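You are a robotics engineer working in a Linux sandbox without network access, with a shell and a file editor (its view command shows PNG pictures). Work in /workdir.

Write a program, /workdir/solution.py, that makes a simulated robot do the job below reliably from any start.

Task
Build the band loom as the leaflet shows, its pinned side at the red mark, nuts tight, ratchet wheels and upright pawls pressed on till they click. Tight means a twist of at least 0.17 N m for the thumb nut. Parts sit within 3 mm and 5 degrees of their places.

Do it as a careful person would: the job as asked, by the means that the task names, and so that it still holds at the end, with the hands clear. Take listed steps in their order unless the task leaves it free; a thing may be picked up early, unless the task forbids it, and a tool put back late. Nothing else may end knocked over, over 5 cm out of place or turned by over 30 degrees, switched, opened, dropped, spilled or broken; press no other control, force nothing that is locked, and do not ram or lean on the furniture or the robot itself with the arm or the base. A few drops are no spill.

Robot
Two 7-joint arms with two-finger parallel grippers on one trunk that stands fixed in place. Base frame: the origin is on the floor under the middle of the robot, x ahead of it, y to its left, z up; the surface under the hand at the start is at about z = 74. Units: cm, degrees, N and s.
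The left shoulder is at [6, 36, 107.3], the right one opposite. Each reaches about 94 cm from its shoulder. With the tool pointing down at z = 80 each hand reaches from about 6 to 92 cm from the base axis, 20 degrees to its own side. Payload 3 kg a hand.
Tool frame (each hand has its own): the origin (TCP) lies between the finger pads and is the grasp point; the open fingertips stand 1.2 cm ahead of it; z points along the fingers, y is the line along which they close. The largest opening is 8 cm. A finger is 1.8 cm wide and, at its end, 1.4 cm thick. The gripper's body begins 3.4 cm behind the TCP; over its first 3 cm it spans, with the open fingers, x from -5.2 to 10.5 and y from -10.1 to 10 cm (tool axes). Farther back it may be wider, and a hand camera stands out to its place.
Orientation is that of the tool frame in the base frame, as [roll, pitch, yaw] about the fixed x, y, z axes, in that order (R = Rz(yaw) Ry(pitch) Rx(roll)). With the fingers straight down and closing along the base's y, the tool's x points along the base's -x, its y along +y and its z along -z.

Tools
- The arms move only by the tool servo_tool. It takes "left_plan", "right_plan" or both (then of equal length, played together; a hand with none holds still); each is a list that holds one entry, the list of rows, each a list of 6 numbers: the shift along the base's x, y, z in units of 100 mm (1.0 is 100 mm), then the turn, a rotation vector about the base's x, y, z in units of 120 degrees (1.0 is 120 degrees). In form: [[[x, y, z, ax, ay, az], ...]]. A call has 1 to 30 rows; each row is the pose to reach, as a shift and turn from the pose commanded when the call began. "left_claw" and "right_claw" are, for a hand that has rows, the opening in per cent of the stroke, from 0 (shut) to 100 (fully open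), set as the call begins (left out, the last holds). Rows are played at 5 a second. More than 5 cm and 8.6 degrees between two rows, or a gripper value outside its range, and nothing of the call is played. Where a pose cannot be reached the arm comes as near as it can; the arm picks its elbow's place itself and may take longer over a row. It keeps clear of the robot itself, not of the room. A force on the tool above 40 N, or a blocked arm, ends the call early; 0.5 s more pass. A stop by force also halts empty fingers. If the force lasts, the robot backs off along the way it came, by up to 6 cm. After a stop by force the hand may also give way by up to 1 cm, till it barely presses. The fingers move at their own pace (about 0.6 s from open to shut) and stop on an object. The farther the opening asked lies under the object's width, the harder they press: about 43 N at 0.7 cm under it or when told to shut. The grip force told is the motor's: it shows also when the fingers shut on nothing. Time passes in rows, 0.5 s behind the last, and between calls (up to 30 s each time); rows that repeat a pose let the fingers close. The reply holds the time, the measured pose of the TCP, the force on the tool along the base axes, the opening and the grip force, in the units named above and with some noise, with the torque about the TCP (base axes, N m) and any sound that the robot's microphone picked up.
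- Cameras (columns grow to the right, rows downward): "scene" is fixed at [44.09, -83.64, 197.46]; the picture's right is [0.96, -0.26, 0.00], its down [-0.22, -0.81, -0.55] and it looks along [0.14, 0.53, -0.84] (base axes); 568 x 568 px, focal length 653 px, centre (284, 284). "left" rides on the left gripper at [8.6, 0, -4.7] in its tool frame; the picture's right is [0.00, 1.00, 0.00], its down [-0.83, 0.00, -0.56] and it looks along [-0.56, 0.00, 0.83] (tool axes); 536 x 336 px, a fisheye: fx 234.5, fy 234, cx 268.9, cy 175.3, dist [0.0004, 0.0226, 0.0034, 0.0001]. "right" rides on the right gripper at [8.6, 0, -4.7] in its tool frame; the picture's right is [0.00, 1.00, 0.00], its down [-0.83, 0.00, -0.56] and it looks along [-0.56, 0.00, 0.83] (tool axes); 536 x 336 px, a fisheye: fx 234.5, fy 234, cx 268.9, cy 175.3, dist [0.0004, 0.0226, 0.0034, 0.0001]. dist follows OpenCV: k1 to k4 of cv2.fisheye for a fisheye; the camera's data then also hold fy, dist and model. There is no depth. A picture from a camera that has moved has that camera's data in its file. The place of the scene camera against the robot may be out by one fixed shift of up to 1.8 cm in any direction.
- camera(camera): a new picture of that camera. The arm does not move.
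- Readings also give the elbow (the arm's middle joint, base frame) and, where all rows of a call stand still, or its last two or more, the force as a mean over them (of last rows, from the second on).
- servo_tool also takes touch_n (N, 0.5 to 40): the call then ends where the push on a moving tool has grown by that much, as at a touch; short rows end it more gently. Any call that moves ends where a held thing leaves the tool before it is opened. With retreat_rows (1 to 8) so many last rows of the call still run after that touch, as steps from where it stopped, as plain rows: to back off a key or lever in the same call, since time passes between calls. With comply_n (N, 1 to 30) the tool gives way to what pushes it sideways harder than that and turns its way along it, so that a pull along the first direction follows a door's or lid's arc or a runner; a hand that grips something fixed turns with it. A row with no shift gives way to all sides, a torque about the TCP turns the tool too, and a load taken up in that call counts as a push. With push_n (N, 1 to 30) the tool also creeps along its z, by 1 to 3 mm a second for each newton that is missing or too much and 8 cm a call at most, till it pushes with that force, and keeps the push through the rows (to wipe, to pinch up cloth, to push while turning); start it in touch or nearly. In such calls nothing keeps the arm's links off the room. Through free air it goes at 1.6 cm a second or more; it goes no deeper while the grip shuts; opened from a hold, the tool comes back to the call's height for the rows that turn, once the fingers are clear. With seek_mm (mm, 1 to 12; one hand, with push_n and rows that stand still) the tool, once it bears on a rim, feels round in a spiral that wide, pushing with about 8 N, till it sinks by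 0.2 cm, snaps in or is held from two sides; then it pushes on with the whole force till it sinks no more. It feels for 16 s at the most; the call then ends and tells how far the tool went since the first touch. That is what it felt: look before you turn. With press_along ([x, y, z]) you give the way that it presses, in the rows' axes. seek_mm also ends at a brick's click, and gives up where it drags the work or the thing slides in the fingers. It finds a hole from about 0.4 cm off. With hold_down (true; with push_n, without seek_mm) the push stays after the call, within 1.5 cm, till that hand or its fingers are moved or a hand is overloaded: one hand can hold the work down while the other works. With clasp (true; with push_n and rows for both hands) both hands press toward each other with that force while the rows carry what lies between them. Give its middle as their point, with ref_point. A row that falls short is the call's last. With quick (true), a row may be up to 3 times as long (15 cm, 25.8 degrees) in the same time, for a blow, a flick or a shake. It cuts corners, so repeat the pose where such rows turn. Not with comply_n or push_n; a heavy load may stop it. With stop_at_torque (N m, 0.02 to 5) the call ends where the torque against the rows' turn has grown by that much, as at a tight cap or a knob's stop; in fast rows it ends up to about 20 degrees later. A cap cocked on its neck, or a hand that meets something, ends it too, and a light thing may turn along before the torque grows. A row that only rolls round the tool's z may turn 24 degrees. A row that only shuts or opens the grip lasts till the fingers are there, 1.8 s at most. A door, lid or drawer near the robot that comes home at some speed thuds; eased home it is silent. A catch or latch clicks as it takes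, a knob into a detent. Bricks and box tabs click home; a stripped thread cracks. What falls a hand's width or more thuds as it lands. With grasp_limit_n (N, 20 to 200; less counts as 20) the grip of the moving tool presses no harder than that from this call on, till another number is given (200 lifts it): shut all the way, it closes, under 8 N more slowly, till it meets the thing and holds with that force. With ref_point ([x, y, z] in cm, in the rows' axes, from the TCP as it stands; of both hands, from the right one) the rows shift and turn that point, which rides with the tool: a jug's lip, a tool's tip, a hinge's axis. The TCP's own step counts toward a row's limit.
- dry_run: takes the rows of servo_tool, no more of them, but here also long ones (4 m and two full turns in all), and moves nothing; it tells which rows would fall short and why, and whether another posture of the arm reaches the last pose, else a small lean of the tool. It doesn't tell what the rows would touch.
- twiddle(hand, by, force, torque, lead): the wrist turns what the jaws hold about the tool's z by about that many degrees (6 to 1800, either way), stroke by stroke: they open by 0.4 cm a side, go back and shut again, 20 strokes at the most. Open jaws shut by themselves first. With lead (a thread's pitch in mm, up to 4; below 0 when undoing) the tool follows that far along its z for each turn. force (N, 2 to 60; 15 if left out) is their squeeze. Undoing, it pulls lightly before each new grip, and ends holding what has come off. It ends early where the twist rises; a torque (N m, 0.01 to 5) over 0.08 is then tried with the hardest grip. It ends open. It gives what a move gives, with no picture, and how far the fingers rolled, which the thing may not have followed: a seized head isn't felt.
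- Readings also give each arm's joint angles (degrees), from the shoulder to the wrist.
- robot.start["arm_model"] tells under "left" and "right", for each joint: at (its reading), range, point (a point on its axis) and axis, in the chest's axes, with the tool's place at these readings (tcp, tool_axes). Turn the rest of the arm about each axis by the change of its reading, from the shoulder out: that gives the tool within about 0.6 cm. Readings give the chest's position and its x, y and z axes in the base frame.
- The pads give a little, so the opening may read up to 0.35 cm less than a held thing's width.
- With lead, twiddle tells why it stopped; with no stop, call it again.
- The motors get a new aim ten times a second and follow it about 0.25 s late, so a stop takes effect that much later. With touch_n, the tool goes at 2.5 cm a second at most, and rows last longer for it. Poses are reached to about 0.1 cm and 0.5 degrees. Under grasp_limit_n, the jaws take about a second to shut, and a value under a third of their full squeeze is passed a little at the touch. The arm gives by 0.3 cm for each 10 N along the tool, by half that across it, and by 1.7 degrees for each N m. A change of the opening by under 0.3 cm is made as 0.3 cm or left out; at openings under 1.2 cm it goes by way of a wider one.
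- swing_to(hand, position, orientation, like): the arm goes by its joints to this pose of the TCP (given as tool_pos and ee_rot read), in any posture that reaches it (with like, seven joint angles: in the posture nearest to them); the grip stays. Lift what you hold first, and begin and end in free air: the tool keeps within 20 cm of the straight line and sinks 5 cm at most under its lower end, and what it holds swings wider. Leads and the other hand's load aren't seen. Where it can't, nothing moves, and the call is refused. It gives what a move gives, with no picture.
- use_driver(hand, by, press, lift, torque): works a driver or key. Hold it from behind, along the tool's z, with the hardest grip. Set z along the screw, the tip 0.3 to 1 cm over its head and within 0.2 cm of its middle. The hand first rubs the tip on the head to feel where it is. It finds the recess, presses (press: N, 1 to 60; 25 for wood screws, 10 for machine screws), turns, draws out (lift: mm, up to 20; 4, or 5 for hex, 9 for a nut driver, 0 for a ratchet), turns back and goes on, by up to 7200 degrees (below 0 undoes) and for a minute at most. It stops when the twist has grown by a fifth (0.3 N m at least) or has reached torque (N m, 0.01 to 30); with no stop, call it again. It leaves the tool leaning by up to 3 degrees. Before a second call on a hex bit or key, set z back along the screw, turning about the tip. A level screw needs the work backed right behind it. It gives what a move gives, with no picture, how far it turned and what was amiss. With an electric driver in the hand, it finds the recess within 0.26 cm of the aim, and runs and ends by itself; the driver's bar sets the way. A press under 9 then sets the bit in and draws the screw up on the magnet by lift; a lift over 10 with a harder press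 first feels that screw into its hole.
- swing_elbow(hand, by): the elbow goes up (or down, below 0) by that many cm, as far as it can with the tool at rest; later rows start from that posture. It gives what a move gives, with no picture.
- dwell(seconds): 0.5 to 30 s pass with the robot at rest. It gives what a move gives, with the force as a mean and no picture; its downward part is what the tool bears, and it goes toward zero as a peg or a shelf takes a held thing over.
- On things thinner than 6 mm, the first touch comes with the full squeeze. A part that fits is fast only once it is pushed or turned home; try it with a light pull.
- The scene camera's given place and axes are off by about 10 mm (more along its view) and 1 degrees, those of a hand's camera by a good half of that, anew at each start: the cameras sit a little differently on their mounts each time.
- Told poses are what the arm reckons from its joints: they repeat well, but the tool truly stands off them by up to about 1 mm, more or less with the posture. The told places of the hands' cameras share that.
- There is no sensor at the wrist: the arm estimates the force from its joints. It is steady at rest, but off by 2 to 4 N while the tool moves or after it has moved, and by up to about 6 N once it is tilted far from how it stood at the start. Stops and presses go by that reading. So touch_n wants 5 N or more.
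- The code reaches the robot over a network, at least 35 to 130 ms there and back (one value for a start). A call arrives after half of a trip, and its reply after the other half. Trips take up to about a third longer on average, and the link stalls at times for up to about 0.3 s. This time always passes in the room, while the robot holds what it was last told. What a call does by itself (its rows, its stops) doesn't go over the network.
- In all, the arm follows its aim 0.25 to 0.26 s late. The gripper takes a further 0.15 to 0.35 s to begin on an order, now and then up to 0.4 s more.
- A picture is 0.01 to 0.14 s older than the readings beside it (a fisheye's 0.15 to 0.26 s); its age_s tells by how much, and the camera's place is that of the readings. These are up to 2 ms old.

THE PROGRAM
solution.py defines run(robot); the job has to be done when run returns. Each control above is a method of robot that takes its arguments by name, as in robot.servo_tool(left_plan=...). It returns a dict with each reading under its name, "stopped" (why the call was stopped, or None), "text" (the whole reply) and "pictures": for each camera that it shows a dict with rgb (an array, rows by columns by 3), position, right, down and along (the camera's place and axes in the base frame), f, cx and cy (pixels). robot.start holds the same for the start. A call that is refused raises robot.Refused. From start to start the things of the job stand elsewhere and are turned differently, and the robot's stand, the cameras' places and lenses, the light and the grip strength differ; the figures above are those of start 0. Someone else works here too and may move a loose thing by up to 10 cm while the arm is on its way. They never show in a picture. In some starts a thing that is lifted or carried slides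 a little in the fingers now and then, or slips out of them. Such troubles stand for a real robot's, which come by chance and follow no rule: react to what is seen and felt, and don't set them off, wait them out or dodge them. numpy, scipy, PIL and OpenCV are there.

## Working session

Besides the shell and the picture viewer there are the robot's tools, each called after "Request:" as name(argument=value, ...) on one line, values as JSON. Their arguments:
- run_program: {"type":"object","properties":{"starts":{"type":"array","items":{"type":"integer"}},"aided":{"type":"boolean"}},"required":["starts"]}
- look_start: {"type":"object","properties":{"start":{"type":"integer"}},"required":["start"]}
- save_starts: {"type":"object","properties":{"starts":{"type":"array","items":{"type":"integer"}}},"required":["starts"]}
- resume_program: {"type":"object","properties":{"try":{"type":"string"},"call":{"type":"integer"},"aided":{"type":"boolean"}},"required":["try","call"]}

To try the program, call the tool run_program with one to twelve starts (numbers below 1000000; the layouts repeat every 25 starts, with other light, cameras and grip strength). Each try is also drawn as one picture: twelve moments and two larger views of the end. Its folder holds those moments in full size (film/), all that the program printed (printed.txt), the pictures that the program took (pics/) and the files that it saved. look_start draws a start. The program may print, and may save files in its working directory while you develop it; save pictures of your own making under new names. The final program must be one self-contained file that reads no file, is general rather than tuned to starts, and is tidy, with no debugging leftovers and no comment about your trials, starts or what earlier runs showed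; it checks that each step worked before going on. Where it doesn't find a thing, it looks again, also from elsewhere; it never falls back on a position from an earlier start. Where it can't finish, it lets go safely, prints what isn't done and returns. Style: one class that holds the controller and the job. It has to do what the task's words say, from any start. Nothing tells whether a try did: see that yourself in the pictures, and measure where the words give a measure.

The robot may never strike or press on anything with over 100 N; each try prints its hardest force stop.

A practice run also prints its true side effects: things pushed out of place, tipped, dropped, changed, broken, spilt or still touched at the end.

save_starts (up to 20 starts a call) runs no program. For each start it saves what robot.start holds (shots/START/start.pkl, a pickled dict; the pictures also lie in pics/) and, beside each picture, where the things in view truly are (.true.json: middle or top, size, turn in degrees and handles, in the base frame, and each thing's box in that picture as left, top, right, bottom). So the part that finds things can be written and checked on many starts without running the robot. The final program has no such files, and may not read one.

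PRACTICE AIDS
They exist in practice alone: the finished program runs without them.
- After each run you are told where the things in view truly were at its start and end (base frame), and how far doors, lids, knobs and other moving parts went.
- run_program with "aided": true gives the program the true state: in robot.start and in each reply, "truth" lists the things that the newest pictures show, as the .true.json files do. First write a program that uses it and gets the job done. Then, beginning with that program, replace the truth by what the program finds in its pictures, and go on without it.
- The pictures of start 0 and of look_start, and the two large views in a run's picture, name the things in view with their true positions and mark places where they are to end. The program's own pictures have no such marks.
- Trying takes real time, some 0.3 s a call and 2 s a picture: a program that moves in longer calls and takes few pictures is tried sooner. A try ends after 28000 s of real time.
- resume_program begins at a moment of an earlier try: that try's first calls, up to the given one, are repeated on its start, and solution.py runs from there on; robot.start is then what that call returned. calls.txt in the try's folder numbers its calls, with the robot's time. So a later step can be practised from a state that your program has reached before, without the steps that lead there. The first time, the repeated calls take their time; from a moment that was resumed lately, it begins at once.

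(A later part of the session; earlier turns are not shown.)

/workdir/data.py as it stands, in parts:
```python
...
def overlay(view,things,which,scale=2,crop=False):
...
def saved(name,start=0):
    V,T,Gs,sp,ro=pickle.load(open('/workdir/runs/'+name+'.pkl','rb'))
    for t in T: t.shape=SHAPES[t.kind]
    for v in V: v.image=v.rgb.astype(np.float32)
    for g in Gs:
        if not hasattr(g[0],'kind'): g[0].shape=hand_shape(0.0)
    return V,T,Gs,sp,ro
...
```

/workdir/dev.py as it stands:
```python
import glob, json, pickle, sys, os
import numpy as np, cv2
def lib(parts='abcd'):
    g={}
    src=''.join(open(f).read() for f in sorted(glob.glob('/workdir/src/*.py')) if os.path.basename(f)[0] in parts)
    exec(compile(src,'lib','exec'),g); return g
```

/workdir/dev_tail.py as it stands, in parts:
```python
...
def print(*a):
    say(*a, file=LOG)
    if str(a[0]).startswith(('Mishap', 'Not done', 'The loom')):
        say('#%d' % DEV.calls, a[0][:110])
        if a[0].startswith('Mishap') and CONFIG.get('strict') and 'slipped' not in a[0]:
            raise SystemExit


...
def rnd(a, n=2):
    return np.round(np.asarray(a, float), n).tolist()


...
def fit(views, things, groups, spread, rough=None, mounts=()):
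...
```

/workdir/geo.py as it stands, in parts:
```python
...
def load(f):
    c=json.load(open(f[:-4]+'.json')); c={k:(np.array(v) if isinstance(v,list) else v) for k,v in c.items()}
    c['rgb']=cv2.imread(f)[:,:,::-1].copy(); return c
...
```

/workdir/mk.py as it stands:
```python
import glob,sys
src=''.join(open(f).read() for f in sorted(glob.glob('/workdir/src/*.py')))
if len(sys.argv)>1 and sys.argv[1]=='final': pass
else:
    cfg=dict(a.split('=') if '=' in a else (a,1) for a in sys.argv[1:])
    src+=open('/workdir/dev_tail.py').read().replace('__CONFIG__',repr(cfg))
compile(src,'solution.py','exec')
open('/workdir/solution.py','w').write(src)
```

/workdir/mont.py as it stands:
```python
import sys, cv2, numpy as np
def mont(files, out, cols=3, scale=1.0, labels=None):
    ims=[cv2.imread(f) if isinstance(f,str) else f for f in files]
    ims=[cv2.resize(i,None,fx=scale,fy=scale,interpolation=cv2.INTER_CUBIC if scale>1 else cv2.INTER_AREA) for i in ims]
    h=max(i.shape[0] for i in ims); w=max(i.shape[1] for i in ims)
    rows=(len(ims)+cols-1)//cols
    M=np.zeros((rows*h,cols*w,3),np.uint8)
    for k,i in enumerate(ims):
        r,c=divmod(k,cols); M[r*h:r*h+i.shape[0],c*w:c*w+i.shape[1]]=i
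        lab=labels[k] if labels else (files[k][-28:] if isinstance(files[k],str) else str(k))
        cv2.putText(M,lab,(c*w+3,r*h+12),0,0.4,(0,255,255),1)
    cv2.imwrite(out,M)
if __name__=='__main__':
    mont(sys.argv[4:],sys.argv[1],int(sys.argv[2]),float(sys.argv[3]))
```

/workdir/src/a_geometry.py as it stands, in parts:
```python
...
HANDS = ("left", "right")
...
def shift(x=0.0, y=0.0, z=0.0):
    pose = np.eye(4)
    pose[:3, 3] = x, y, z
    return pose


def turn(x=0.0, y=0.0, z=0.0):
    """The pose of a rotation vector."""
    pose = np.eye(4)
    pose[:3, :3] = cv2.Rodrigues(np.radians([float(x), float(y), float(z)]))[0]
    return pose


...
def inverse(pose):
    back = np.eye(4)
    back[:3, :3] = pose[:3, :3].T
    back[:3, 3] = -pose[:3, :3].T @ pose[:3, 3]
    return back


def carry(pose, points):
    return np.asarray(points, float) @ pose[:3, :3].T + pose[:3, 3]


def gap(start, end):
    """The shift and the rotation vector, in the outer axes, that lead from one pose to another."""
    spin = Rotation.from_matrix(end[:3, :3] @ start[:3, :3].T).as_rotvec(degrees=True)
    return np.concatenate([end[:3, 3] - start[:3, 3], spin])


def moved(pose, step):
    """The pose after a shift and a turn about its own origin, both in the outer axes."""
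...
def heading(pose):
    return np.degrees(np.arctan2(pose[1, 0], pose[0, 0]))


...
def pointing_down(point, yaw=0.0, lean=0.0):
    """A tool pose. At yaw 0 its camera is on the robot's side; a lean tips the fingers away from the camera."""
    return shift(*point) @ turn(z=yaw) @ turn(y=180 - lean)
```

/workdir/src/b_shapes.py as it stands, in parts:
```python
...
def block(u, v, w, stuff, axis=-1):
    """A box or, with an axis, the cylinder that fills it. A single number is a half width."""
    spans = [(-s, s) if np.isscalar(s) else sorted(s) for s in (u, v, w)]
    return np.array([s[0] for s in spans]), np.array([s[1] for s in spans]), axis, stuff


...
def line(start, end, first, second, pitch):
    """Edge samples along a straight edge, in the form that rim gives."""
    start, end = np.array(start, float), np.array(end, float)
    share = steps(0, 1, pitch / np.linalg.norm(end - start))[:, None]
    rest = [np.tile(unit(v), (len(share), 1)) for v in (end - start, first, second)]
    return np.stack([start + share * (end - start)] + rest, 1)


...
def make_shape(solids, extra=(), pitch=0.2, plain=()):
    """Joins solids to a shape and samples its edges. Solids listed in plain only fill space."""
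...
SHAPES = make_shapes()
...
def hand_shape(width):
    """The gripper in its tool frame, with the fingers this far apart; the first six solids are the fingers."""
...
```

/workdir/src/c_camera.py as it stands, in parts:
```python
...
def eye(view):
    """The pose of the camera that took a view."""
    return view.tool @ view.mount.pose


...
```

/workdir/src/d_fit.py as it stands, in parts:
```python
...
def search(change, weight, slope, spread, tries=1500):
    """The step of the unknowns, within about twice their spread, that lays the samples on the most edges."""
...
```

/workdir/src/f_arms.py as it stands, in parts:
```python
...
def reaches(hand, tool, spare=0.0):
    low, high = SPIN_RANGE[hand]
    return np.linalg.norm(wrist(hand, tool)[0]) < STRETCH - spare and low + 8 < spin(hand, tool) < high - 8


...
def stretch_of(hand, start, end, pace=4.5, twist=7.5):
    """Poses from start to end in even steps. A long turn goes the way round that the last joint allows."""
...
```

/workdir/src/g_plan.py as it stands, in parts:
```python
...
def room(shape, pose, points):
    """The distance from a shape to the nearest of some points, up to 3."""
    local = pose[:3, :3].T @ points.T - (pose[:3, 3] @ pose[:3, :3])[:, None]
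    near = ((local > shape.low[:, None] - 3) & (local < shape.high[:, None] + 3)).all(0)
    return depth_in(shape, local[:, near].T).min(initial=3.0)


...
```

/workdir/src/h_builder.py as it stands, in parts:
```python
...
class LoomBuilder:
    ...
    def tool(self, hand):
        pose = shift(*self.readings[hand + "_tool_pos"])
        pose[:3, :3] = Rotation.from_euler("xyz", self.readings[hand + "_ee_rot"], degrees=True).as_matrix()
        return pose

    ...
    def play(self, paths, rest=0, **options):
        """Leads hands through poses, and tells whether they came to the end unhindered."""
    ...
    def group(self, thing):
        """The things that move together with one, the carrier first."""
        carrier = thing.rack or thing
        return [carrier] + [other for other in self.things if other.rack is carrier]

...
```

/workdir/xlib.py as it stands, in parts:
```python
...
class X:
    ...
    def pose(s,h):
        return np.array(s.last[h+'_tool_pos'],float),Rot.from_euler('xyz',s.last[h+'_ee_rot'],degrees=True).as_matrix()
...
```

```bash
cd /workdir && tail -12 runs/030_start27/calls.txt | cut -c1-200; grep -n "^ *5[5-9][0-9]\|^ *6[0-4][0-9]" runs/030_start27/calls.txt | cut -c1-160 | head -5; grep -rh -i "dry" runs/00*/printed.txt runs/01*/printed.txt runs/*/log.txt 2>/dev/null | cut -c1-400 | head
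```

```text
772 1516.2 s servo_tool
773 1517.3 s dwell
774 1517.4 s camera
775 1518.5 s servo_tool
776 1520.7 s servo_tool
777 1521.9 s servo_tool
778 1523.1 s servo_tool
779 1524.2 s servo_tool
780 1525.4 s servo_tool
781 1527.0 s servo_tool
782 1532.0 s servo_tool
783 1534.9 s servo_tool
550:550 1039.6 s servo_tool
551:551 1040.8 s servo_tool
552:552 1043.0 s servo_tool
553:553 1045.1 s servo_tool
554:554 1046.3 s servo_tool
```

```bash
cd /workdir && grep -h -n "held board\|step set in board\|pick board\| board share\|seated board\|seek_mm\|went since" runs/030_start35/log.txt | cut -c1-190 | head -50; echo; for r in runs/030_start*; do echo -n "$r: "; awk '/step set in board/{f=1} /step set in heddle/{f=0} f' $r/log.txt | grep -c "went since"; done
```

```text
55:   step set in board
56:   pick board left at [70.4, 38.7, 79.1] z[0.54, 0.02, -0.84] cost 15.6 -> [60.0, 18.0, 74.0]
59:   #138 fit26 held board share 0.94 n38 step [0.0, 0.03, -0.09, -0.0, -0.01, 0.02]
60:   #138 best27 of 1 held board share 0.90 n38 step [0.08, -0.01, -0.05, -0.03, -0.39, 0.05]
61:   #138 held board [0.0, 0.03, -0.09, -0.0, -0.01, 0.02]
62:   pick board right at [60.0, 18.0, 78.9] z[0.0, 0.0, -1.0] cost 1.1 -> [64.7, -21.1, 76.0]
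63:   #146 best28 of 1 board share 0.95 n113 step [0.06, 0.14, -0.01, 0.01, -0.02, 0.04]
65:   #153 fit29 held board share 0.89 n113 step [0.05, 0.02, 0.04, -0.09, -0.01, -0.13]
66:   #153 best30 of 1 held board share 0.89 n113 step [-0.02, 0.01, 0.11, -0.13, 1.1, -0.19]
67:   #153 held board [0.05, 0.02, 0.04, -0.09, -0.01, -0.13]
70:   seated board off [0.0, -0.0, -0.1]
72:   #160 fit33 board share 0.95 n47 step [0.01, 0.0, -0.06, 0.26, -0.08, -0.17]
75:   step set in board
76:   pick board left at [70.9, 33.9, 78.9] z[0.54, 0.02, -0.84] cost 15.4 -> [60.0, 15.0, 74.0]
79:   #172 fit35 held board share 0.89 n35 step [-0.02, 0.02, -0.08, -0.03, -0.05, 0.04]
80:   #172 best36 of 1 held board share 0.91 n35 step [0.01, -0.0, -0.0, -0.04, -0.21, 0.1]
81:   #172 held board [-0.02, 0.02, -0.08, -0.03, -0.05, 0.04]
82:   pick board left at [60.0, 15.0, 78.9] z[-0.0, -0.0, -1.0] cost 1.1 -> [64.7, 3.3, 76.1]
83:   #179 best37 of 1 board share 0.76 n122 step [0.02, 0.48, 0.0, -0.01, -0.03, 0.53]
85:   #186 fit38 held board share 0.83 n74 step [-0.13, -0.01, -0.1, -0.03, 0.21, -0.05]
86:   #186 best39 of 1 held board share 0.81 n74 step [0.01, -0.0, -0.0, -0.11, 0.14, -0.04]
87:   #186 held board [-0.13, -0.01, -0.1, -0.03, 0.21, -0.05]
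91:   #189 servo_tool {'seek_mm': 3, 'push_n': 8, 'press_along': [-0.0008599984251545553, 0.001280479206075026, -0.9999988103871489]} stop=stopped in row 3 (left hand): it sank and bears aga
92:   #189 TEXT the left tool went since the first touch: [0.23, -0.18, -0.96] | stopped in row 3 (left hand): it sank and bears again, or is held from two sides; the commanded pose is now t
93:   #192 fit41 held board share 0.39 n37 step [-0.0, -0.01, 0.03, 0.0, -0.45, -0.13]
94:   #192 best42 of 25 held board share 0.84 n57 step [-0.18, 0.05, 0.08, -0.05, -13.86, 0.21]
95:   #192 best43 of 1 held board share 0.79 n58 step [0.04, -0.01, 0.0, 0.02, 1.31, -0.05]
96:   #192 held board [-0.18, 0.04, 0.11, -0.06, -14.3, 0.08] SLID
99:   #196 fit45 held board share 0.91 n64 step [0.06, -0.06, -0.04, 0.01, -0.03, 0.09]
100:   #196 best46 of 1 held board share 0.91 n64 step [0.0, 0.0, 0.0, 0.01, -0.06, -0.01]
101:   #196 held board [0.06, -0.06, -0.04, 0.01, -0.03, 0.09] SLID
107:   step set in board
114:   step set in board
121:   step set in board
128:   step set in board

runs/030_start26: 0
runs/030_start27: 0
runs/030_start34: 0
runs/030_start35: 1
runs/030_start37: 0
runs/030_start38: 0
runs/030_start39: 0
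runs/030_start40: 0
runs/030_start45: 0
runs/030_start46: 1
runs/030_start48: 0
runs/030_start49: 0
```

```bash
cd /workdir && cat > t30.py <<'E'
from data import *
import re,copy
def board(extra):
    ex=[line((-0.35,s*4.45,w),(0.35,s*4.45,w),(0,s,0),(0,0,t),0.05) for s in(-1,1) for w,t in((0,-1),(5,1))] if extra else []
    return make_shape([block(0.4, 4.45, (0, 5), "orange")],ex)
H=dev.lib('abcdefgh')
ims=[]
for r in sorted(glob.glob('runs/030_start*')):
    L=open(r+'/log.txt').read()
    for call,n,what in re.findall(r'#(\d+) (?:best|fit)(\d+) (?:of 1 )?(board share|held board share)',L):
        f=glob.glob(f'{r}/fit_{int(call):03d}_{n}.pkl')
        if not f: continue
        out=[]
        for extra in (0,1):
            SHAPES['board']=board(extra)
            V,T,Gs,sp,ro=saved(f[0][5:-4]); g=Gs[0]; b=g[0].pose.copy()
            if what=='board share':
                o=fit(V,T,[g],H['FLAT'],H['ROUGH'])[0]
                out.append('%.2f %s'%(o.share,np.round(gap(np.eye(4),inverse(b)@g[0].pose),2)[[0,1,2,5]]))
            else:
                if abs(V[0].tool[2,2])<.95: break
                o=fit(V,T,[g],H['SNUG'],H['SNUG_ROUGH'])[0]
                s='%.2f %s'%(o.share,np.round(gap(np.eye(4),inverse(b)@g[0].pose),2)[[0,2,4]])
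                o=fit(V,T,[g],H['SLID'],H['SLID_ROUGH'])[0]
                out.append(s+' -> %.2f %s'%(o.share,np.round(gap(np.eye(4),inverse(b)@g[0].pose),2)[[0,2,4]]))
            if r.endswith(('35','46')) and extra: ims.append(overlay(V[0],T,g,2,True))
        if out: print(r[-2:],call,what[:5],' | '.join(out))
for i,im in enumerate(ims): cv2.imwrite(f'v/b{i:02d}.png',cv2.resize(im,None,fx=400/im.shape[0],fy=400/im.shape[0]))
print(len(ims))
E
python3 t30.py 2>&1 | sed 's/  */ /g'
```

```text
26 150 board 0.94 [ 0.08 0.11 0.01 -0.38] | 0.86 [ 0.08 0.11 0.01 -0.37]
26 157 held 0.89 [-0.02 0.08 -0.08] -> 0.87 [0.11 0.29 2.67] | 0.81 [-0.02 0.06 -0.1 ] -> 0.82 [0.11 0.3 2.7 ]
26 186 board 0.88 [ 0.09 0.23 -0. 0.37] | 0.82 [ 0.09 0.23 -0.07 0.38]
26 193 held 0.84 [-0.03 0. -0.15] -> 0.90 [ 0.01 0.05 -1.07] | 0.77 [-0.05 -0.01 0.11] -> 0.89 [-0.01 0.07 -1.07]
27 176 board 0.88 [0.06 0.05 0.01 0.28] | 0.81 [ 0.05 0.18 -0.05 0.16]
27 183 held 0.86 [-0.01 0.05 -0.17] -> 0.85 [0.01 0.28 3.01] | 0.64 [0.26 0.05 0.07] -> 0.80 [0.1 0.14 2.5 ]
27 209 board 0.88 [0.11 0.01 0.02 0.49] | 0.74 [ 0.11 0.15 -0.01 0.35]
27 216 held 0.88 [-0.06 0.03 -0.15] -> 0.89 [-0.08 0.04 -0.3 ] | 0.83 [-0.08 0.04 -0.29] -> 0.96 [-0.25 0.17 -1.13]
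34 147 board 0.77 [ 0.08 0.13 -0. 0.36] | 0.72 [ 0.08 0.1 -0.02 0.35]
34 154 held 0.84 [-0.04 0.05 -0.39] -> 0.88 [-0.04 -0.02 -1.39] | 0.79 [-0.16 -0.01 0.5 ] -> 0.68 [0.01 0.27 3.07]
34 178 board 0.86 [ 0.11 0.22 -0.01 0.21] | 0.82 [ 0.11 0.09 -0.07 0.2 ]
34 185 held 0.84 [-0.08 0.06 0.04] -> 0.86 [-0.05 0.08 -0.38] | 0.83 [-0.16 0.09 0.03] -> 0.92 [-0.13 0.15 -0.88]
35 146 board 0.95 [ 0.06 0.14 -0.01 0.04] | 0.87 [ 0.06 0.14 -0.02 0.04]
35 153 held 0.89 [ 0.05 0.04 -0.01] -> 0.89 [0.03 0.15 1.08] | 0.88 [-0.02 0.04 -0.97] -> 0.88 [ 0.07 -0.11 -1.68]
35 179 board 0.76 [0.02 0.48 0. 0.53] | 0.73 [ 0.02 0.2 -0.03 0.64]
35 186 held 0.83 [-0.13 -0.1 0.21] -> 0.81 [-0.13 -0.1 0.35] | 0.78 [-0.22 -0.04 -0.01] -> 0.82 [-0.33 -0.06 -1.7 ]
35 192 held 0.39 [-0. 0.03 -0.45] -> 0.74 [-0.15 0.12 -9.47] | 0.28 [-0.02 0.01 -0.41] -> 0.43 [ 0.56 0.31 -4.55]
35 196 held 0.91 [ 0.06 -0.04 -0.03] -> 0.91 [ 0.07 -0.04 -0.08] | 0.83 [ 0.06 -0.03 -0.09] -> 0.83 [ 0.07 -0.04 -0.07]
38 133 board 0.70 [-0.01 0.28 0. 1.19] | 0.71 [-0.01 0.28 0.01 1.19]
38 190 board 0.62 [0.07 0.19 0. 1.24] | 0.64 [0.07 0.18 0.01 1.28]
38 197 held 0.66 [-0.02 -0.07 -0.09] -> 0.77 [ 0.24 -0.2 -0. ] | 0.68 [-0. -0.09 -0.17] -> 0.81 [ 0.03 -0.03 -1.18]
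39 131 board 0.93 [ 0.07 0.24 -0. 0.01] | 0.80 [ 0.07 0.37 -0.02 -0.02]
39 170 board 0.86 [ 0.06 0.48 -0.01 1.81] | 0.75 [ 0.05 0.48 -0.02 1.74]
39 177 held 0.95 [ 0.19 0.02 -0.03] -> 0.94 [0.17 0.06 0.37] | 0.76 [ 0. -0.01 0.24] -> 0.98 [0.2 0.21 2.51]
39 204 board 0.94 [ 0.03 0.14 -0.01 0.32] | 0.87 [ 0.03 0.18 -0.05 0.32]
39 212 held 0.81 [0.05 0.02 0.02] -> 0.92 [0.06 0.1 1.01] | 0.73 [ 0.06 0.01 -0.07] -> 0.84 [0.12 0.29 3.95]
40 132 board 0.93 [ 0.1 0.07 -0.01 0. ] | 0.82 [ 0.1 -0.04 0.02 0.03]
40 139 held 0.87 [ 0. -0.15 -0.24] -> 0.93 [ 0.06 -0.11 -1.5 ] | 0.82 [ 0.02 -0.17 -0.49] -> 0.95 [ 0.06 -0.1 -1.53]
40 166 board 0.92 [ 0.02 0.18 0. -0.42] | 0.85 [ 0.02 0.17 0.02 -0.42]
40 173 held 0.86 [ 0.02 0. -0.26] -> 0.90 [ 0.01 -0.03 -0.83] | 0.87 [-0.13 -0.08 0.52] -> 0.90 [-0.08 0.03 -1.33]
45 144 board 0.89 [0.07 0.1 0.01 0.22] | 0.81 [0.08 0.03 0.04 0.24]
45 151 held 0.76 [-0.11 -0.03 -0.3 ] -> 0.88 [-0.02 0.05 2.18] | 0.70 [-0.14 -0.04 -0.6 ] -> 0.83 [0.02 0.16 3.95]
45 179 board 0.91 [-0.04 0.03 0. 0.16] | 0.87 [-0.04 0.02 0.07 0.17]
45 186 held 0.93 [ 0.07 -0.17 -0.31] -> 0.92 [ 0.07 -0.19 -0.56] | 0.83 [ 0.07 -0.19 -0.48] -> 0.95 [-0.01 -0.13 -1.01]
46 145 board 0.89 [-0.02 0.29 -0.01 0.1 ] | 0.82 [-0.02 0.29 -0.04 0.1 ]
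46 152 held 0.85 [-0.07 -0.02 0.03] -> 0.91 [-0.05 0.06 -1.21] | 0.82 [-0.09 -0.01 0.08] -> 0.76 [ 0.4 -0.28 0.98]
46 179 board 0.86 [-0.03 -0.05 0.01 -0.4 ] | 0.77 [-0.03 -0.05 -0.04 -0.39]
46 186 held 0.74 [ 0.09 0.03 -0.04] -> 0.85 [-0.07 0.12 -1.44] | 0.83 [-0.12 0. 0.46] -> 0.90 [-0.08 0.12 -1.46]
46 195 held 0.70 [-0.17 0.04 -0.15] -> 0.82 [-0.21 0.01 -6.8 ] | 0.44 [-0.05 0.07 -0.27] -> 0.66 [ 0.37 0.33 -0.16]
46 198 held 0.93 [-0.04 0.01 -0.08] -> 0.97 [-0.01 -0.04 -0.4 ] | 0.94 [-0.05 0.02 -0.23] -> 0.98 [-0.02 -0.03 -0.44]
46 209 board 0.75 [-0.04 0.16 -0. -1.17] | 0.72 [-0.04 0.18 -0.04 -1.17]
46 216 held 0.87 [ 0.03 -0.03 -0.37] -> 0.94 [ 0. 0.02 -1.19] | 0.90 [-0.08 -0.05 0.4 ] -> 0.94 [-0.05 0.07 -1.36]
48 129 board 0.83 [-0. 0.03 -0.01 0.17] | 0.81 [-0. 0.01 -0.07 0.18]
48 136 held 0.86 [-0.06 -0.02 0.21] -> 0.89 [ 0.05 0.03 -1.01] | 0.89 [-0.06 -0.05 0.56] -> 0.90 [-0.04 0.09 -1.36]
48 164 board 0.82 [ 0.02 0.1 -0.01 0.01] | 0.80 [ 0.02 0.05 -0.07 0.01]
48 171 held 0.91 [ 0.13 0.01 -0.16] -> 0.89 [ 0.15 -0.03 -0.26] | 0.95 [-0.05 -0.04 0.71] -> 0.94 [-0.04 -0.05 0.79]
49 164 board 0.83 [-0.09 0.47 -0. 0.12] | 0.79 [-0.09 0.32 -0.01 0.14]
49 171 held 0.92 [-0.03 0.13 0.04] -> 0.91 [0.14 0.28 2.06] | 0.94 [ 0.03 -0.03 0.21] -> 0.89 [0.19 0.21 1.79]
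49 198 board 0.88 [ 0.04 0.29 -0. -0.32] | 0.85 [ 0.04 0.43 -0.06 -0.33]
49 205 held 0.94 [-0. 0.04 -0.3 ] -> 0.94 [-0.09 0.09 -0.78] | 0.94 [-0.23 0.02 0.55] -> 0.94 [-0.21 0.17 -1.37]
14
```

```bash
cd /workdir && cp -r src old/src_0103a && cat > s3.py <<'E'
def dry(hand, path):
    rows=np.array([gap(b.aim[hand],p) for p in path])/(10,10,10,120,120,120)
    r=b.robot._r.dry_run(**{hand+'_plan':[rows.tolist()]})
    return r
def V(hand, dy, tilt, roll, az=0, c=(58,0,98)):
    s=1 if hand=='left' else -1
    return shift(*c)@turn(z=az)@shift(0,s*dy,0)@turn(x=-s*tilt)@pointing_down((0,0,0),roll)
b.play({h:stretch_of(h,b.aim[h],pointing_down((58,s*25,100))) for h,s in(('left',1),('right',-1))})
first=True
for hand in ('left',):
  for c in ((58,0,98),(52,0,98),(64,0,98)):
    for az in (0,45,-45,90,-90):
      out=[]
      for tilt in (45,60):
        for roll in (-150,-90,-45,0,45,90,150):
            T=V(hand,2,tilt,roll,az,c)
            r=dry(hand,stretch_of(hand,b.aim[hand],T,8,25))
            if first: print({k:v for k,v in r.items()}); first=False
            ok='short' not in r['text']
            if not ok and not hasattr(b,'shown'): print(r['text']); b.shown=1
            out.append(('+' if ok else '-')+('+' if reaches(hand,T) else '-'))
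        out.append('|')
      print(hand,c,az,' '.join(out))
for roll,tilt in ((-90,45),(-90,20),(0,45)):
  for dy in (14,8,5,3,2,1):
    G={h:V(h,dy,tilt,roll*s) for h,s in(('left',1),('right',-1))}
    rm=room(hand_shape(3.0),G['left'],carry(G['right'],hand_shape(3.0).skin))
    if rm<0.3: break
    b.play({h:stretch_of(h,b.aim[h],G[h],2) for h in HANDS},rest=2,left_claw=37,right_claw=37)
    print(roll,tilt,dy,'room %.1f'%rm,[rnd(gap(b.tool(h),G[h]),1) for h in HANDS],b.readings['stopped'],b.readings['left_joint angles'],b.readings['right_joint angles'],b.readings['left_force'])
    last=G
  print(b.readings['text'][-300:])
  b.robot.camera(camera='scene')
  b.play({h:stretch_of(h,b.aim[h],moved(b.aim[h],np.array([0,s*12,0]))) for h,s in(('left',1),('right',-1))})
E
python3 mk.py script=s3.py text
```

```text
(no output)
```

Request:
run_program(starts=[0])

```text
start 0: the program ran to its end; ended at 49 s after 228 calls; force stops 0; side effects: none; picture: runs/031_start0/film.png
truly, at the start (base frame, cm): loom base middle [72.5, -10.0, 80.5], turned -90.0 degrees; pinned side panel middle [72.3, 11.2, 79.3], turned -1.0 degrees; plain side panel middle [72.4, 17.8, 79.3], turned 179.0 degrees; end board middle [77.9, 38.6, 76.9], turned -91.0 degrees; end board middle [77.8, 33.9, 76.9], turned -91.0 degrees; rigid heddle middle [77.7, 28.9, 82.2], turned -91.0 degrees; warp beam middle [70.6, -32.0, 76.9], turned -98.0 degrees; guide roller middle [69.6, -44.0, 76.9], turned -98.0 degrees; top rail middle [54.9, -3.0, 74.6], turned -89.0 degrees; cloth beam middle [69.8, -38.0, 76.9], turned -98.0 degrees; guide roller middle [68.9, -49.0, 76.9], turned -98.0 degrees; top rail middle [61.4, -9.1, 74.6], turned -86.0 degrees; ratchet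 wheel middle [86.9, -21.6, 75.1], turned -8.0 degrees; pawl middle [56.0, 25.8, 74.6], turned 6.0 degrees; ratchet wheel middle [88.0, -45.1, 75.1], turned -48.0 degrees; pawl middle [67.1, 33.0, 74.6], turned -54.0 degrees
truly, at the end (base frame, cm): loom base middle [72.5, -10.0, 80.5], turned -90.0 degrees; pinned side panel middle [72.3, 11.2, 79.3], turned -1.0 degrees; plain side panel middle [72.4, 17.8, 79.3], turned 179.0 degrees; end board middle [77.9, 38.6, 76.9], turned -91.0 degrees; end board middle [77.8, 33.9, 76.9], turned -91.0 degrees; rigid heddle middle [77.7, 28.9, 82.2], turned -91.0 degrees; warp beam middle [70.6, -32.0, 76.9], turned -98.0 degrees; guide roller middle [69.6, -44.0, 76.9], turned -98.0 degrees; top rail middle [54.9, -3.0, 74.6], turned -89.0 degrees; cloth beam middle [69.8, -38.0, 76.9], turned -98.0 degrees; guide roller middle [68.9, -49.0, 76.9], turned -98.0 degrees; top rail middle [61.4, -9.1, 74.6], turned -86.0 degrees; ratchet wheel middle [86.9, -21.6, 75.1], turned -8.0 degrees; pawl middle [56.0, 25.8, 74.6], turned 6.0 degrees; ratchet wheel middle [88.0, -45.1, 75.1], turned -48.0 degrees; pawl middle [67.1, 33.0, 74.6], turned -54.0 degrees
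```

```bash
cd /workdir && cut -c1-700 runs/031_start0/log.txt | head -70
```

```text
{'stopped': None, 'text': 'every row is in reach', 'every row is in reach': '', 'pictures': {}}
left hand would fall short: row 10, 11 (row 10: joint 7 at its end (1 is at the shoulder); short by 0.1 cm and 20.0 degrees; another posture of the arm reaches the last pose)
left (58, 0, 98) 0 ++ ++ ++ ++ ++ ++ -+ | ++ ++ ++ ++ ++ ++ ++ |
left (58, 0, 98) 45 ++ ++ ++ ++ +- -+ ++ | ++ ++ ++ ++ ++ +- ++ |
left (58, 0, 98) -45 -+ ++ ++ ++ ++ ++ -- | -+ ++ ++ ++ ++ ++ -- |
left (58, 0, 98) 90 ++ ++ ++ -- -+ -+ ++ | ++ ++ ++ -- -+ -+ ++ |
left (58, 0, 98) -90 -- -+ ++ ++ ++ ++ ++ | -- -- -- -- -- -- -- |
left (52, 0, 98) 0 ++ ++ ++ ++ ++ ++ -+ | ++ ++ ++ ++ ++ ++ ++ |
left (52, 0, 98) 45 ++ ++ ++ ++ +- -+ ++ | ++ ++ ++ ++ +- ++ ++ |
left (52, 0, 98) -45 -+ ++ ++ ++ ++ ++ -- | -+ ++ ++ ++ ++ ++ -- |
left (52, 0, 98) 90 ++ ++ ++ -- -+ ++ ++ | ++ ++ +- -- -+ -+ ++ |
left (52, 0, 98) -90 -+ -+ ++ ++ ++ ++ ++ | -+ -+ ++ ++ ++ ++ ++ |
left (64, 0, 98) 0 ++ ++ ++ ++ ++ ++ -+ | ++ ++ ++ ++ ++ ++ +- |
left (64, 0, 98) 45 ++ ++ ++ ++ +- -- ++ | ++ ++ ++ ++ ++ +- ++ |
left (64, 0, 98) -45 -+ ++ ++ ++ ++ ++ +- | -+ ++ ++ ++ ++ ++ -- |
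left (64, 0, 98) 90 ++ ++ ++ -- -+ -+ ++ | ++ ++ ++ -- -+ ++ ++ |
left (64, 0, 98) -90 -- -- -- -- -- -- -- | -- -- -- -- -- -- -- |
-90 45 14 room 3.0 [[-0.0, 0.0, -0.0, -0.2, 0.1, -0.1], [0.0, -0.0, -0.0, -0.0, 0.1, 0.0]] None [8.1, 8.4, 5.4, 127.2, 60.3, 51.1, -119.4] [3.9, 8.5, 9.7, 127.3, 60.0, 50.7, -119.3] [-1.3, 0.4, 2.8]
-90 45 8 room 3.0 [[0.0, 0.0, -0.0, -0.2, 0.1, -0.1], [-0.0, 0.0, -0.0, -0.0, 0.1, 0.0]] None [11.8, 10.9, 8.7, 124.5, 62.2, 46.3, -115.6] [7.7, 11.0, 13.0, 124.6, 61.7, 45.8, -115.5] [0.8, 0.6, 1.7]
-90 45 5 room 3.0 [[-0.0, 0.0, -0.0, -0.2, 0.1, -0.1], [0.0, 0.0, -0.0, -0.0, 0.1, 0.0]] None [13.6, 12.5, 10.2, 122.5, 62.6, 44.1, -113.5] [9.6, 12.6, 14.5, 122.8, 62.1, 43.4, -113.5] [-0.7, 1.4, 3.0]
-90 45 3 room 3.0 [[0.0, -0.0, 0.0, -0.2, 0.1, -0.1], [-0.0, 0.0, 0.0, -0.0, 0.1, 0.0]] None [14.9, 13.6, 11.2, 121.3, 62.8, 42.5, -112.2] [10.9, 14.0, 15.3, 121.2, 62.1, 41.8, -112.1] [0.0, 1.9, 2.8]
-90 45 2 room 1.0 [[-0.0, 0.0, -0.0, -0.2, 0.1, -0.1], [0.0, -0.0, 0.0, -0.0, 0.1, 0.0]] None [15.5, 14.3, 11.6, 120.4, 62.8, 41.8, -111.3] [11.6, 14.5, 15.8, 120.6, 62.1, 41.0, -111.3] [0.2, 0.6, 2.6]
 15.8, 120.6, 62.1, 41.0, -111.3]
right_elbow: [20.8, -30.69, 135.91]
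left joints allow a turn about the tool's z of: [100.0, -230.0]
right joints allow a turn about the tool's z of: [230.0, -100.0]
chest position: [0.01, -0.01, 107.32]
chest axes: [[1.0, 0.0, 0.0], [0.0, 1.0, 0.0], [0.0, 0.0, 1.0]]
-90 20 14 room 3.0 [[-0.0, -0.0, -0.0, 0.2, -0.1, -0.2], [-0.0, 0.0, -0.0, -0.2, 0.4, 0.1]] None [13.9, 7.0, 5.3, 126.1, 27.3, 43.5, -90.2] [10.1, 6.9, 9.2, 126.4, 26.8, 42.8, -90.0] [-1.4, -0.2, 1.2]
-90 20 8 room 3.0 [[-0.0, -0.0, -0.0, 0.2, -0.1, -0.2], [0.0, 0.1, -0.0, 0.1, 0.2, 0.2]] None [17.3, 10.3, 7.8, 122.2, 25.9, 41.8, -83.5] [13.8, 10.3, 11.6, 122.4, 24.4, 41.3, -82.5] [1.1, 1.2, -0.1]
-90 20 5 room 3.0 [[-0.0, -0.0, 0.0, 0.2, -0.1, -0.2], [0.0, 0.0, -0.0, 0.1, 0.2, 0.1]] None [19.1, 12.3, 8.8, 119.8, 24.7, 41.1, -80.1] [15.6, 12.3, 12.5, 120.0, 23.0, 40.7, -78.9] [-0.4, 2.0, 2.0]
, 12.5, 120.0, 23.0, 40.7, -78.9]
right_elbow: [19.6, -30.29, 136.49]
left joints allow a turn about the tool's z of: [130.0, -200.0]
right joints allow a turn about the tool's z of: [200.0, -130.0]
chest position: [0.01, -0.01, 107.32]
chest axes: [[1.0, 0.0, 0.0], [0.0, 1.0, 0.0], [0.0, 0.0, 1.0]]
0 45 14 room 3.0 [[-0.0, 0.0, -0.0, -0.1, -0.0, -0.0], [-0.0, 0.1, 0.0, -0.1, 0.1, -0.0]] None [9.6, 8.4, 3.8, 127.1, 60.5, 51.3, -29.5] [6.2, 8.5, 7.3, 127.2, 60.3, 51.1, -29.5] [-0.9, 0.2, 0.1]
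0 45 8 room 3.0 [[-0.0, 0.0, 0.0, -0.1, -0.0, -0.0], [0.0, 0.0, 0.0, -0.1, 0.1, -0.0]] None [13.3, 10.9, 7.1, 124.4, 62.5, 46.7, -25.8] [10.0, 10.9, 10.5, 124.6, 62.2, 46.2, -25.8] [0.3, -0.6, 0.7]
0 45 5 room 0.5 [[-0.0, -0.0, 0.1, -0.1, -0.0, -0.0], [0.0, 0.0, 0.0, -0.1, 0.1, -0.0]] None [15.1, 12.5, 8.6, 122.6, 63.0, 44.4, -23.9] [11.9, 12.6, 12.0, 122.7, 62.6, 43.9, -23.8] [-0.6, 0.6, 0.9]
, 12.0, 122.7, 62.6, 43.9, -23.8]
right_elbow: [20.09, -31.31, 136.4]
left joints allow a turn about the tool's z of: [180.0, -140.0]
right joints allow a turn about the tool's z of: [140.0, -180.0]
chest position: [0.01, -0.01, 107.32]
chest axes: [[1.0, 0.0, 0.0], [0.0, 1.0, 0.0], [0.0, 0.0, 1.0]]
== end: call 18 t=49 cpu=1
```

```bash
cd /workdir && for r in runs/029_start32 runs/030_start39 runs/030_start34 runs/030_start40; do echo $r; grep -h "snap\|click\|seated wheel\|seated pawl" $r/log.txt | cut -c1-150; done; grep -h -o "seated rail.*" runs/030*/log.txt | head -5; grep -h -A12 "step set in rail" runs/0[23]*/log.txt | grep -o " w[0-9.]*$" | sort | uniq -c; grep -h "misfit" runs/029*/log.txt runs/030*/log.txt | awk '{k=$3; s=$NF; if(!(k in m)||s<m[k])m[k]=s; n[k]++} END{for(k in m)print k,n[k],m[k]}'
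```

```text
runs/029_start32
   #732 TEXT the right tool went since the first touch: [0.99, 0.35, -0.05] | heard: snap | stopped in row 3 (right hand): it sank and bears again, or
   seated wheel off [-0.27, -0.13, -0.24]
   #782 TEXT the right tool went since the first touch: [2.4, -0.15, -0.24] | heard: snap | stopped in row 3 (right hand): it sank and bears again, or
   seated wheel off [0.43, -0.22, -0.35]
   #814 TEXT the left tool went since the first touch: [1.04, 0.1, -0.07] | heard: snap | stopped in row 3 (left hand): it sank and bears again, or is
   seated pawl off [-0.1, 0.3, -0.31]
   #847 TEXT the left tool went since the first touch: [0.6, -0.09, -0.07] | heard: snap | stopped in row 3 (left hand): it sank and bears again, or i
   seated pawl off [-0.12, -0.06, -0.08]
runs/030_start39
   #781 TEXT the right tool went since the first touch: [0.81, 0.11, -0.05] | heard: snap | stopped in row 3 (right hand): it sank and bears again, or
   seated wheel off [-0.23, -0.08, -0.12]
   #814 TEXT the right tool went since the first touch: [0.55, -0.09, 0.18] | heard: snap | stopped in row 3 (right hand): it sank and bears again, or
   seated wheel off [0.17, 0.12, -0.07]
   #849 TEXT the left tool went since the first touch: [1.21, 0.04, -0.06] | heard: snap | stopped in row 3 (left hand): it sank and bears again, or i
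   seated pawl off [-0.06, 0.35, -0.25]
   seated pawl off [-0.19, -0.03, -0.23]
runs/030_start34
runs/030_start40
seated rail off [-0.03, -0.15, -0.16]
seated rail off [-0.07, 0.09, -0.09]
seated rail off [0.04, 0.04, -0.1]
seated rail off [-0.11, 0.08, -0.06]
seated rail off [0.06, 0.02, -0.09]
      2  w0.00
      4  w1.43
     10  w1.44
      1  w2.62
cloth 7 0.63
pawl 4 0.91
heddle 8 0.82
nut 11 0.83
wheel 4 0.58
board 28 0.61
plain 15 0.97
rail 10 0.86
warp 7 0.60
pinned 15 0.95
roller 14 0.78
```

```bash
cd /workdir && cat > t31.py <<'E'
import dev,pickle,glob,re
G=dev.lib('abcdefgh'); globals().update(G)
SC=pickle.load(open('scenes.pkl','rb'))
out={}
for f in sorted(glob.glob('runs/0[23]*/ck_site.pkl')):
    s=int(re.search(r'start(\d+)',f).group(1))%25
    if int(f[5:8])<27: continue
    try: st,_=pickle.load(open(f,'rb'))
    except Exception as e: print(f,e); continue
    if abs(heading(st['base'].pose)+90)<1 and st['base'].pose[0,3]<65.5: print('sited already',f); continue
    tb=st['table']
    out[s]=dict(things=[(t.kind,t.pose) for t in st['things']],hull=tb.outline,clutter=tb.clutter)
for s,v in SC.items(): out.setdefault(s,dict(v,clutter=np.zeros((0,2))))
print(sorted(out)); pickle.dump(out,open('scenes25.pkl','wb'))
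for s in sorted(out):
    print(s,' '.join('%s(%.0f,%.0f,%.0f)'%(k[:7],*p[:2,3],heading(p)) for k,p in out[s]['things'] if k in('base','panel rack','board rack','cradle')), 'edge %.1f'%out[s]['hull'][:,0,0].min())
E
python3 t31.py
```

```text
Traceback (most recent call last):
  File "/workdir/t31.py", line 12, in <module>
    out[s]=dict(things=[(t.kind,t.pose) for t in st['things']],hull=tb.outline,clutter=tb.clutter)
                                                                    ^^^^^^^^^^
AttributeError: 'numpy.ndarray' object has no attribute 'outline'
```

```bash
cd /workdir && sed -i "s/    tb=st\['table'\]/    tb=st['table']\n    if not hasattr(tb,'outline'): tb=Record(outline=tb,clutter=np.zeros((0,2)))/" t31.py && python3 t31.py; tail -22 runs/030_start39/log.txt | cut -c1-330
```

```text
[0, 1, 2, 3, 4, 5, 6, 7, 8, 9, 10, 11, 12, 13, 14, 15, 16, 17, 18, 19, 20, 21, 22, 23, 24]
0 base(73,-10,-90) panel r(72,15,-1) board r(78,34,-92) cradle(70,-40,-98) edge 52.5
1 base(75,-1,-88) panel r(73,24,-1) board r(73,42,-106) cradle(67,-32,-90) edge 52.5
2 base(73,-9,-84) panel r(68,16,176) board r(74,34,-107) cradle(73,-44,-97) edge 52.5
3 base(76,-16,-90) panel r(81,11,5) board r(82,29,-107) cradle(77,-49,-85) edge 57.5
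4 base(72,-10,-90) panel r(69,15,-5) board r(68,34,-84) cradle(69,-41,-90) edge 52.5
5 base(75,-5,-88) panel r(71,19,1) board r(82,34,-76) cradle(70,-37,-88) edge 52.5
6 base(76,-15,-91) panel r(71,10,-1) board r(77,30,-118) cradle(70,-48,-97) edge 52.5
7 base(78,-11,-86) panel r(78,16,7) board r(73,33,-92) cradle(68,-41,-89) edge 52.5
8 base(76,-6,-86) panel r(71,20,2) board r(76,38,-113) cradle(71,-38,-84) edge 52.5
9 base(77,4,-91) panel r(79,29,178) board r(79,50,-102) cradle(74,-26,-91) edge 57.5
10 base(80,-10,-83) panel r(78,16,179) board r(75,34,-88) cradle(74,-43,-98) edge 57.5
11 base(73,-6,93) panel r(73,21,1) board r(79,37,-114) cradle(70,-35,-90) edge 52.5
12 base(72,-16,-87) panel r(70,10,6) board r(74,26,-76) cradle(69,-46,-90) edge 52.5
13 base(80,-9,-95) panel r(70,15,-180) board r(79,29,-87) cradle(69,-40,-105) edge 52.5
14 base(73,-6,-94) panel r(78,20,176) board r(84,36,-91) cradle(71,-38,-83) edge 52.5
15 base(74,-10,-81) panel r(72,16,5) board r(67,34,-74) cradle(69,-45,-94) edge 52.5
16 base(83,-5,-91) panel r(68,19,0) board r(76,37,-79) cradle(72,-35,-88) edge 52.5
17 base(78,-10,-92) panel r(73,16,7) board r(71,34,-61) cradle(73,-41,-67) edge 52.5
18 base(83,6,-86) panel r(70,30,-0) board r(85,45,-77) cradle(70,-26,-93) edge 52.5
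19 base(79,-9,-61) panel r(70,16,-180) board r(77,34,-78) cradle(69,-41,-90) edge 52.5
20 base(72,4,-87) panel r(70,30,-180) board r(74,46,-95) cradle(69,-27,-94) edge 52.5
21 base(75,-5,-89) panel r(68,20,-179) board r(78,38,-65) cradle(71,-35,-100) edge 52.5
22 base(79,-15,-117) panel r(72,10,-0) board r(84,27,-128) cradle(69,-46,-92) edge 52.5
23 base(80,6,-89) panel r(71,31,-3) board r(83,47,-79) cradle(73,-26,-86) edge 57.5
24 base(81,-15,-100) panel r(74,11,3) board r(78,27,-95) cradle(71,-49,-111) edge 52.5
   step press on pawl
   pick pawl left at [56.0, 26.5, 75.5] z[-0.0, 0.0, -1.0] cost 1.0 -> [55.0, -9.6, 80.6]
   #863 best147 of 1 pawl share 0.96 n88 step [-0.1, 0.08, -0.0, 0.01, -0.0, -0.13]
   #863 colour pawl 0.98 n554
   #869 swing_to {'hand': 'left', 'position': [54.0, 8.0, 104.0], 'orientation': [180, -90, 0], 'like': [45, 5, 0, 145, -130, 68, -18]} stop=- l p[54.02, 7.94, 104.0] F[-0.9, 1.5, 2.2] w1.71
   #873 best148 of 1 base share 0.81 n913 step [0.07, 0.09, 0.14, 0.01, 0.02, -0.06]
   #873 colour rail 0.46 n241
   #878 fit149 held pawl share 0.31 n35 step [-0.05, -0.01, -0.04, -0.0, 0.01, -0.06]
   #878 best150 of 25 held pawl share 0.38 n42 step [-0.11, -0.02, -0.59, 0.01, 13.7, -0.04]
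   #878 held pawl [-0.05, -0.01, -0.04, -0.0, 0.01, -0.06]
   #878 fit151 base share 0.83 n416 step [-0.08, -0.08, -0.16, 0.03, 0.01, -0.05]
   #880 lined up in 2: miss [-0.02, 0.004, 0.001, 0.018, 0.095, 0.275]
   #881 servo_tool {'touch_n': 7} stop=stopped in row 5 (left hand): the force on the tool changed by as much l p[52.56, -9.45, 80.09] F[-3.0, 0.6, 2.3] w1.71
   #882 servo_tool {'seek_mm': 3, 'push_n': 30, 'press_along': [0.9982069781517007, -0.0597892802536146, -0.002840904081710711]} stop=stopped in row 3 (left hand): it sank and bears again, or is held from l p[54.55, -9.77, 79.82] F[-4.2, -0.7, 2.8] w1.68
   #882 TEXT the left tool went since the first touch: [2.0, -0.27, -0.26] | stopped in row 3 (left hand): it sank and bears again, or is held from two sides; the commanded pose is now the measured one
   seated pawl off [-0.19, -0.03, -0.23]
   #890 fit152 base share 0.83 n732 step [0.06, -0.0, 0.01, 0.01, -0.0, 0.29]
   #890 fit153 pawl share 0.95 n104 step [-0.14, 0.05, 0.01, -0.19, -0.56, 8.94]
   #890 misfit pawl [-0.14, 0.05, 0.01, -0.19, -0.56, 8.94] share 0.95
   #893 swing_to {'hand': 'left', 'position': [48.0, 47.0, 105.0], 'orientation': [180, 0, 180], 'like': [-6, -18, -6, 140, -3, 58, -10]} stop=- l p[48.06, 47.04, 104.99] F[0.3, -1.6, 1.3] w2.88
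The loom is built.
== end: call 893 t=1783 cpu=65
```

```bash
cd /workdir && ls runs/030_start39/fit_8[4-9]*.jpg; python3 -c "
from mont import mont
import glob
R='runs/030_start39/'
mont(sorted(glob.glob(R+'fit_878_149*.jpg')+glob.glob(R+'fit_878_150*.jpg')+glob.glob(R+'fit_890_153*.jpg')),'v/m.png',2,0.8)"; grep -n "held pawl\|held wheel\|misfit pawl\|misfit wheel" runs/029_start32/log.txt runs/030_start39/log.txt runs/02[0-8]*/log.txt runs/02[0-8]*/printed.txt 2>/dev/null | cut -c1-170 | tail -40
```

```text
runs/030_start39/fit_843_141_0.jpg
runs/030_start39/fit_843_142_0.jpg
runs/030_start39/fit_843_143_0.jpg
runs/030_start39/fit_843_144_0.jpg
runs/030_start39/fit_857_145_0.jpg
runs/030_start39/fit_857_145_1.jpg
runs/030_start39/fit_857_146_0.jpg
runs/030_start39/fit_857_146_1.jpg
runs/030_start39/fit_863_147_0.jpg
runs/030_start39/fit_873_148_0.jpg
runs/030_start39/fit_878_149_0.jpg
runs/030_start39/fit_878_150_0.jpg
runs/030_start39/fit_878_151_0.jpg
runs/030_start39/fit_890_152_0.jpg
runs/030_start39/fit_890_152_1.jpg
runs/030_start39/fit_890_153_0.jpg
runs/030_start39/fit_890_153_1.jpg
runs/029_start32/log.txt:455:   #779 fit217 held wheel share 0.41 n53 step [0.11, 0.02, -0.14, -0.01, -7.03, 0.03]
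runs/029_start32/log.txt:456:   #779 fit218 held wheel share 0.61 n64 step [0.6, 0.0, -0.08, -0.03, 3.97, 0.13]
runs/029_start32/log.txt:457:   #779 fit219 held wheel share 0.59 n62 step [0.58, 0.02, -0.02, -0.03, -1.08, 0.13]
runs/029_start32/log.txt:458:   #779 fit220 held wheel share 0.59 n62 step [0.48, 0.02, 0.01, -0.05, 5.03, 0.08]
runs/029_start32/log.txt:459:   #779 held wheel [-0.1, 0.03, 0.03, -0.02, 0.12, 0.1]
runs/029_start32/log.txt:468:   #790 misfit wheel [-0.06, -0.13, -0.08, 1.01, 1.43, -0.97] share 0.59
runs/029_start32/log.txt:478:   #811 fit226 held pawl share 0.93 n68 step [-0.0, 0.02, -0.04, 0.0, 0.06, 0.05]
runs/029_start32/log.txt:479:   #811 fit227 held pawl share 0.90 n65 step [-0.02, 0.03, -0.02, 0.01, -0.28, -0.04]
runs/029_start32/log.txt:480:   #811 held pawl [-0.0, 0.02, -0.04, 0.0, 0.06, 0.05]
runs/029_start32/log.txt:489:   #822 misfit pawl [-0.09, -0.04, 0.06, -0.82, 0.48, -0.48] share 0.91
runs/029_start32/log.txt:499:   #843 fit233 held pawl share 0.93 n80 step [0.01, -0.02, -0.01, -0.0, -0.1, 0.06]
runs/029_start32/log.txt:500:   #843 fit234 held pawl share 0.95 n79 step [0.02, -0.02, -0.02, 0.0, 0.03, 0.1]
runs/029_start32/log.txt:501:   #843 held pawl [0.01, -0.02, -0.01, -0.0, -0.1, 0.06]
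runs/029_start32/log.txt:510:   #855 misfit pawl [-0.12, 0.0, 0.01, -0.19, 0.22, -0.48] share 0.97
runs/030_start39/log.txt:365:   #776 fit127 held wheel share 0.87 n98 step [0.08, 0.01, -0.12, 0.01, 0.33, 0.02]
runs/030_start39/log.txt:366:   #776 best128 of 1 held wheel share 0.85 n97 step [0.02, 0.01, -0.02, 0.03, 0.34, -0.03]
runs/030_start39/log.txt:367:   #776 held wheel [0.08, 0.01, -0.12, 0.01, 0.33, 0.02]
runs/030_start39/log.txt:375:   #789 misfit wheel [-0.06, -0.07, -0.03, 0.61, 0.06, -2.58] share 0.67
runs/030_start39/log.txt:385:   #810 fit134 held wheel share 0.79 n92 step [0.09, -0.01, -0.14, -0.01, 0.27, 0.12]
runs/030_start39/log.txt:386:   #810 best135 of 1 held wheel share 0.81 n96 step [0.03, 0.01, -0.02, 0.0, 0.37, 0.01]
runs/030_start39/log.txt:387:   #810 held wheel [0.09, -0.01, -0.14, -0.01, 0.27, 0.12]
runs/030_start39/log.txt:396:   #822 misfit wheel [-0.08, -0.09, 0.1, 0.86, -0.31, -2.65] share 0.64
runs/030_start39/log.txt:406:   #843 fit141 held pawl share 0.74 n83 step [0.1, 0.05, -0.05, 0.0, 0.27, 0.23]
runs/030_start39/log.txt:407:   #843 best142 of 25 held pawl share 0.89 n101 step [0.07, -0.04, -0.04, 0.03, 1.41, 0.41]
runs/030_start39/log.txt:408:   #843 best143 of 1 held pawl share 0.90 n105 step [-0.02, -0.01, 0.01, 0.07, -0.33, 0.36]
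runs/030_start39/log.txt:409:   #843 held pawl [0.17, 0.01, -0.09, 0.03, 1.69, 0.64]
runs/030_start39/log.txt:418:   #857 misfit pawl [-0.1, -0.02, 0.03, 1.01, -0.65, -1.42] share 0.94
runs/030_start39/log.txt:428:   #878 fit149 held pawl share 0.31 n35 step [-0.05, -0.01, -0.04, -0.0, 0.01, -0.06]
runs/030_start39/log.txt:429:   #878 best150 of 25 held pawl share 0.38 n42 step [-0.11, -0.02, -0.59, 0.01, 13.7, -0.04]
runs/030_start39/log.txt:430:   #878 held pawl [-0.05, -0.01, -0.04, -0.0, 0.01, -0.06]
runs/030_start39/log.txt:439:   #890 misfit pawl [-0.14, 0.05, 0.01, -0.19, -0.56, 8.94] share 0.95
runs/026_start0/log.txt:22:   #687 fit4 held pawl share 0.88 n71 step [-0.01, -0.01, -0.08, 0.01, -0.02, -0.2]
runs/026_start0/log.txt:23:   #687 fit5 held pawl share 0.85 n68 step [-0.01, -0.01, -0.08, 0.04, -1.3, -0.29]
runs/026_start0/log.txt:24:   #687 held pawl [-0.01, -0.01, -0.08, 0.01, -0.02, -0.2]
runs/026_start0/log.txt:51:   #721 fit10 held pawl share 0.83 n60 step [-0.02, -0.02, -0.03, -0.0, -0.03, -0.16]
runs/026_start0/log.txt:52:   #721 fit11 held pawl share 0.86 n64 step [-0.03, -0.02, -0.03, 0.02, -0.3, -0.26]
runs/026_start0/log.txt:53:   #721 held pawl [-0.02, -0.02, -0.03, -0.0, -0.03, -0.16]
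runs/024_start0/printed.txt:20:   #613 fit4 held wheel share 0.76 n82 step [0.04, -0.01, -0.15, 0.0, 0.21, -0.06]
runs/025_start0/printed.txt:18:   #613 fit4 held wheel share 0.73 n79 step [0.04, -0.0, -0.14, 0.01, 0.21, -0.08]
runs/025_start0/printed.txt:46:   #647 fit11 held wheel share 0.74 n80 step [0.05, -0.0, -0.18, 0.0, 0.06, -0.01]
```

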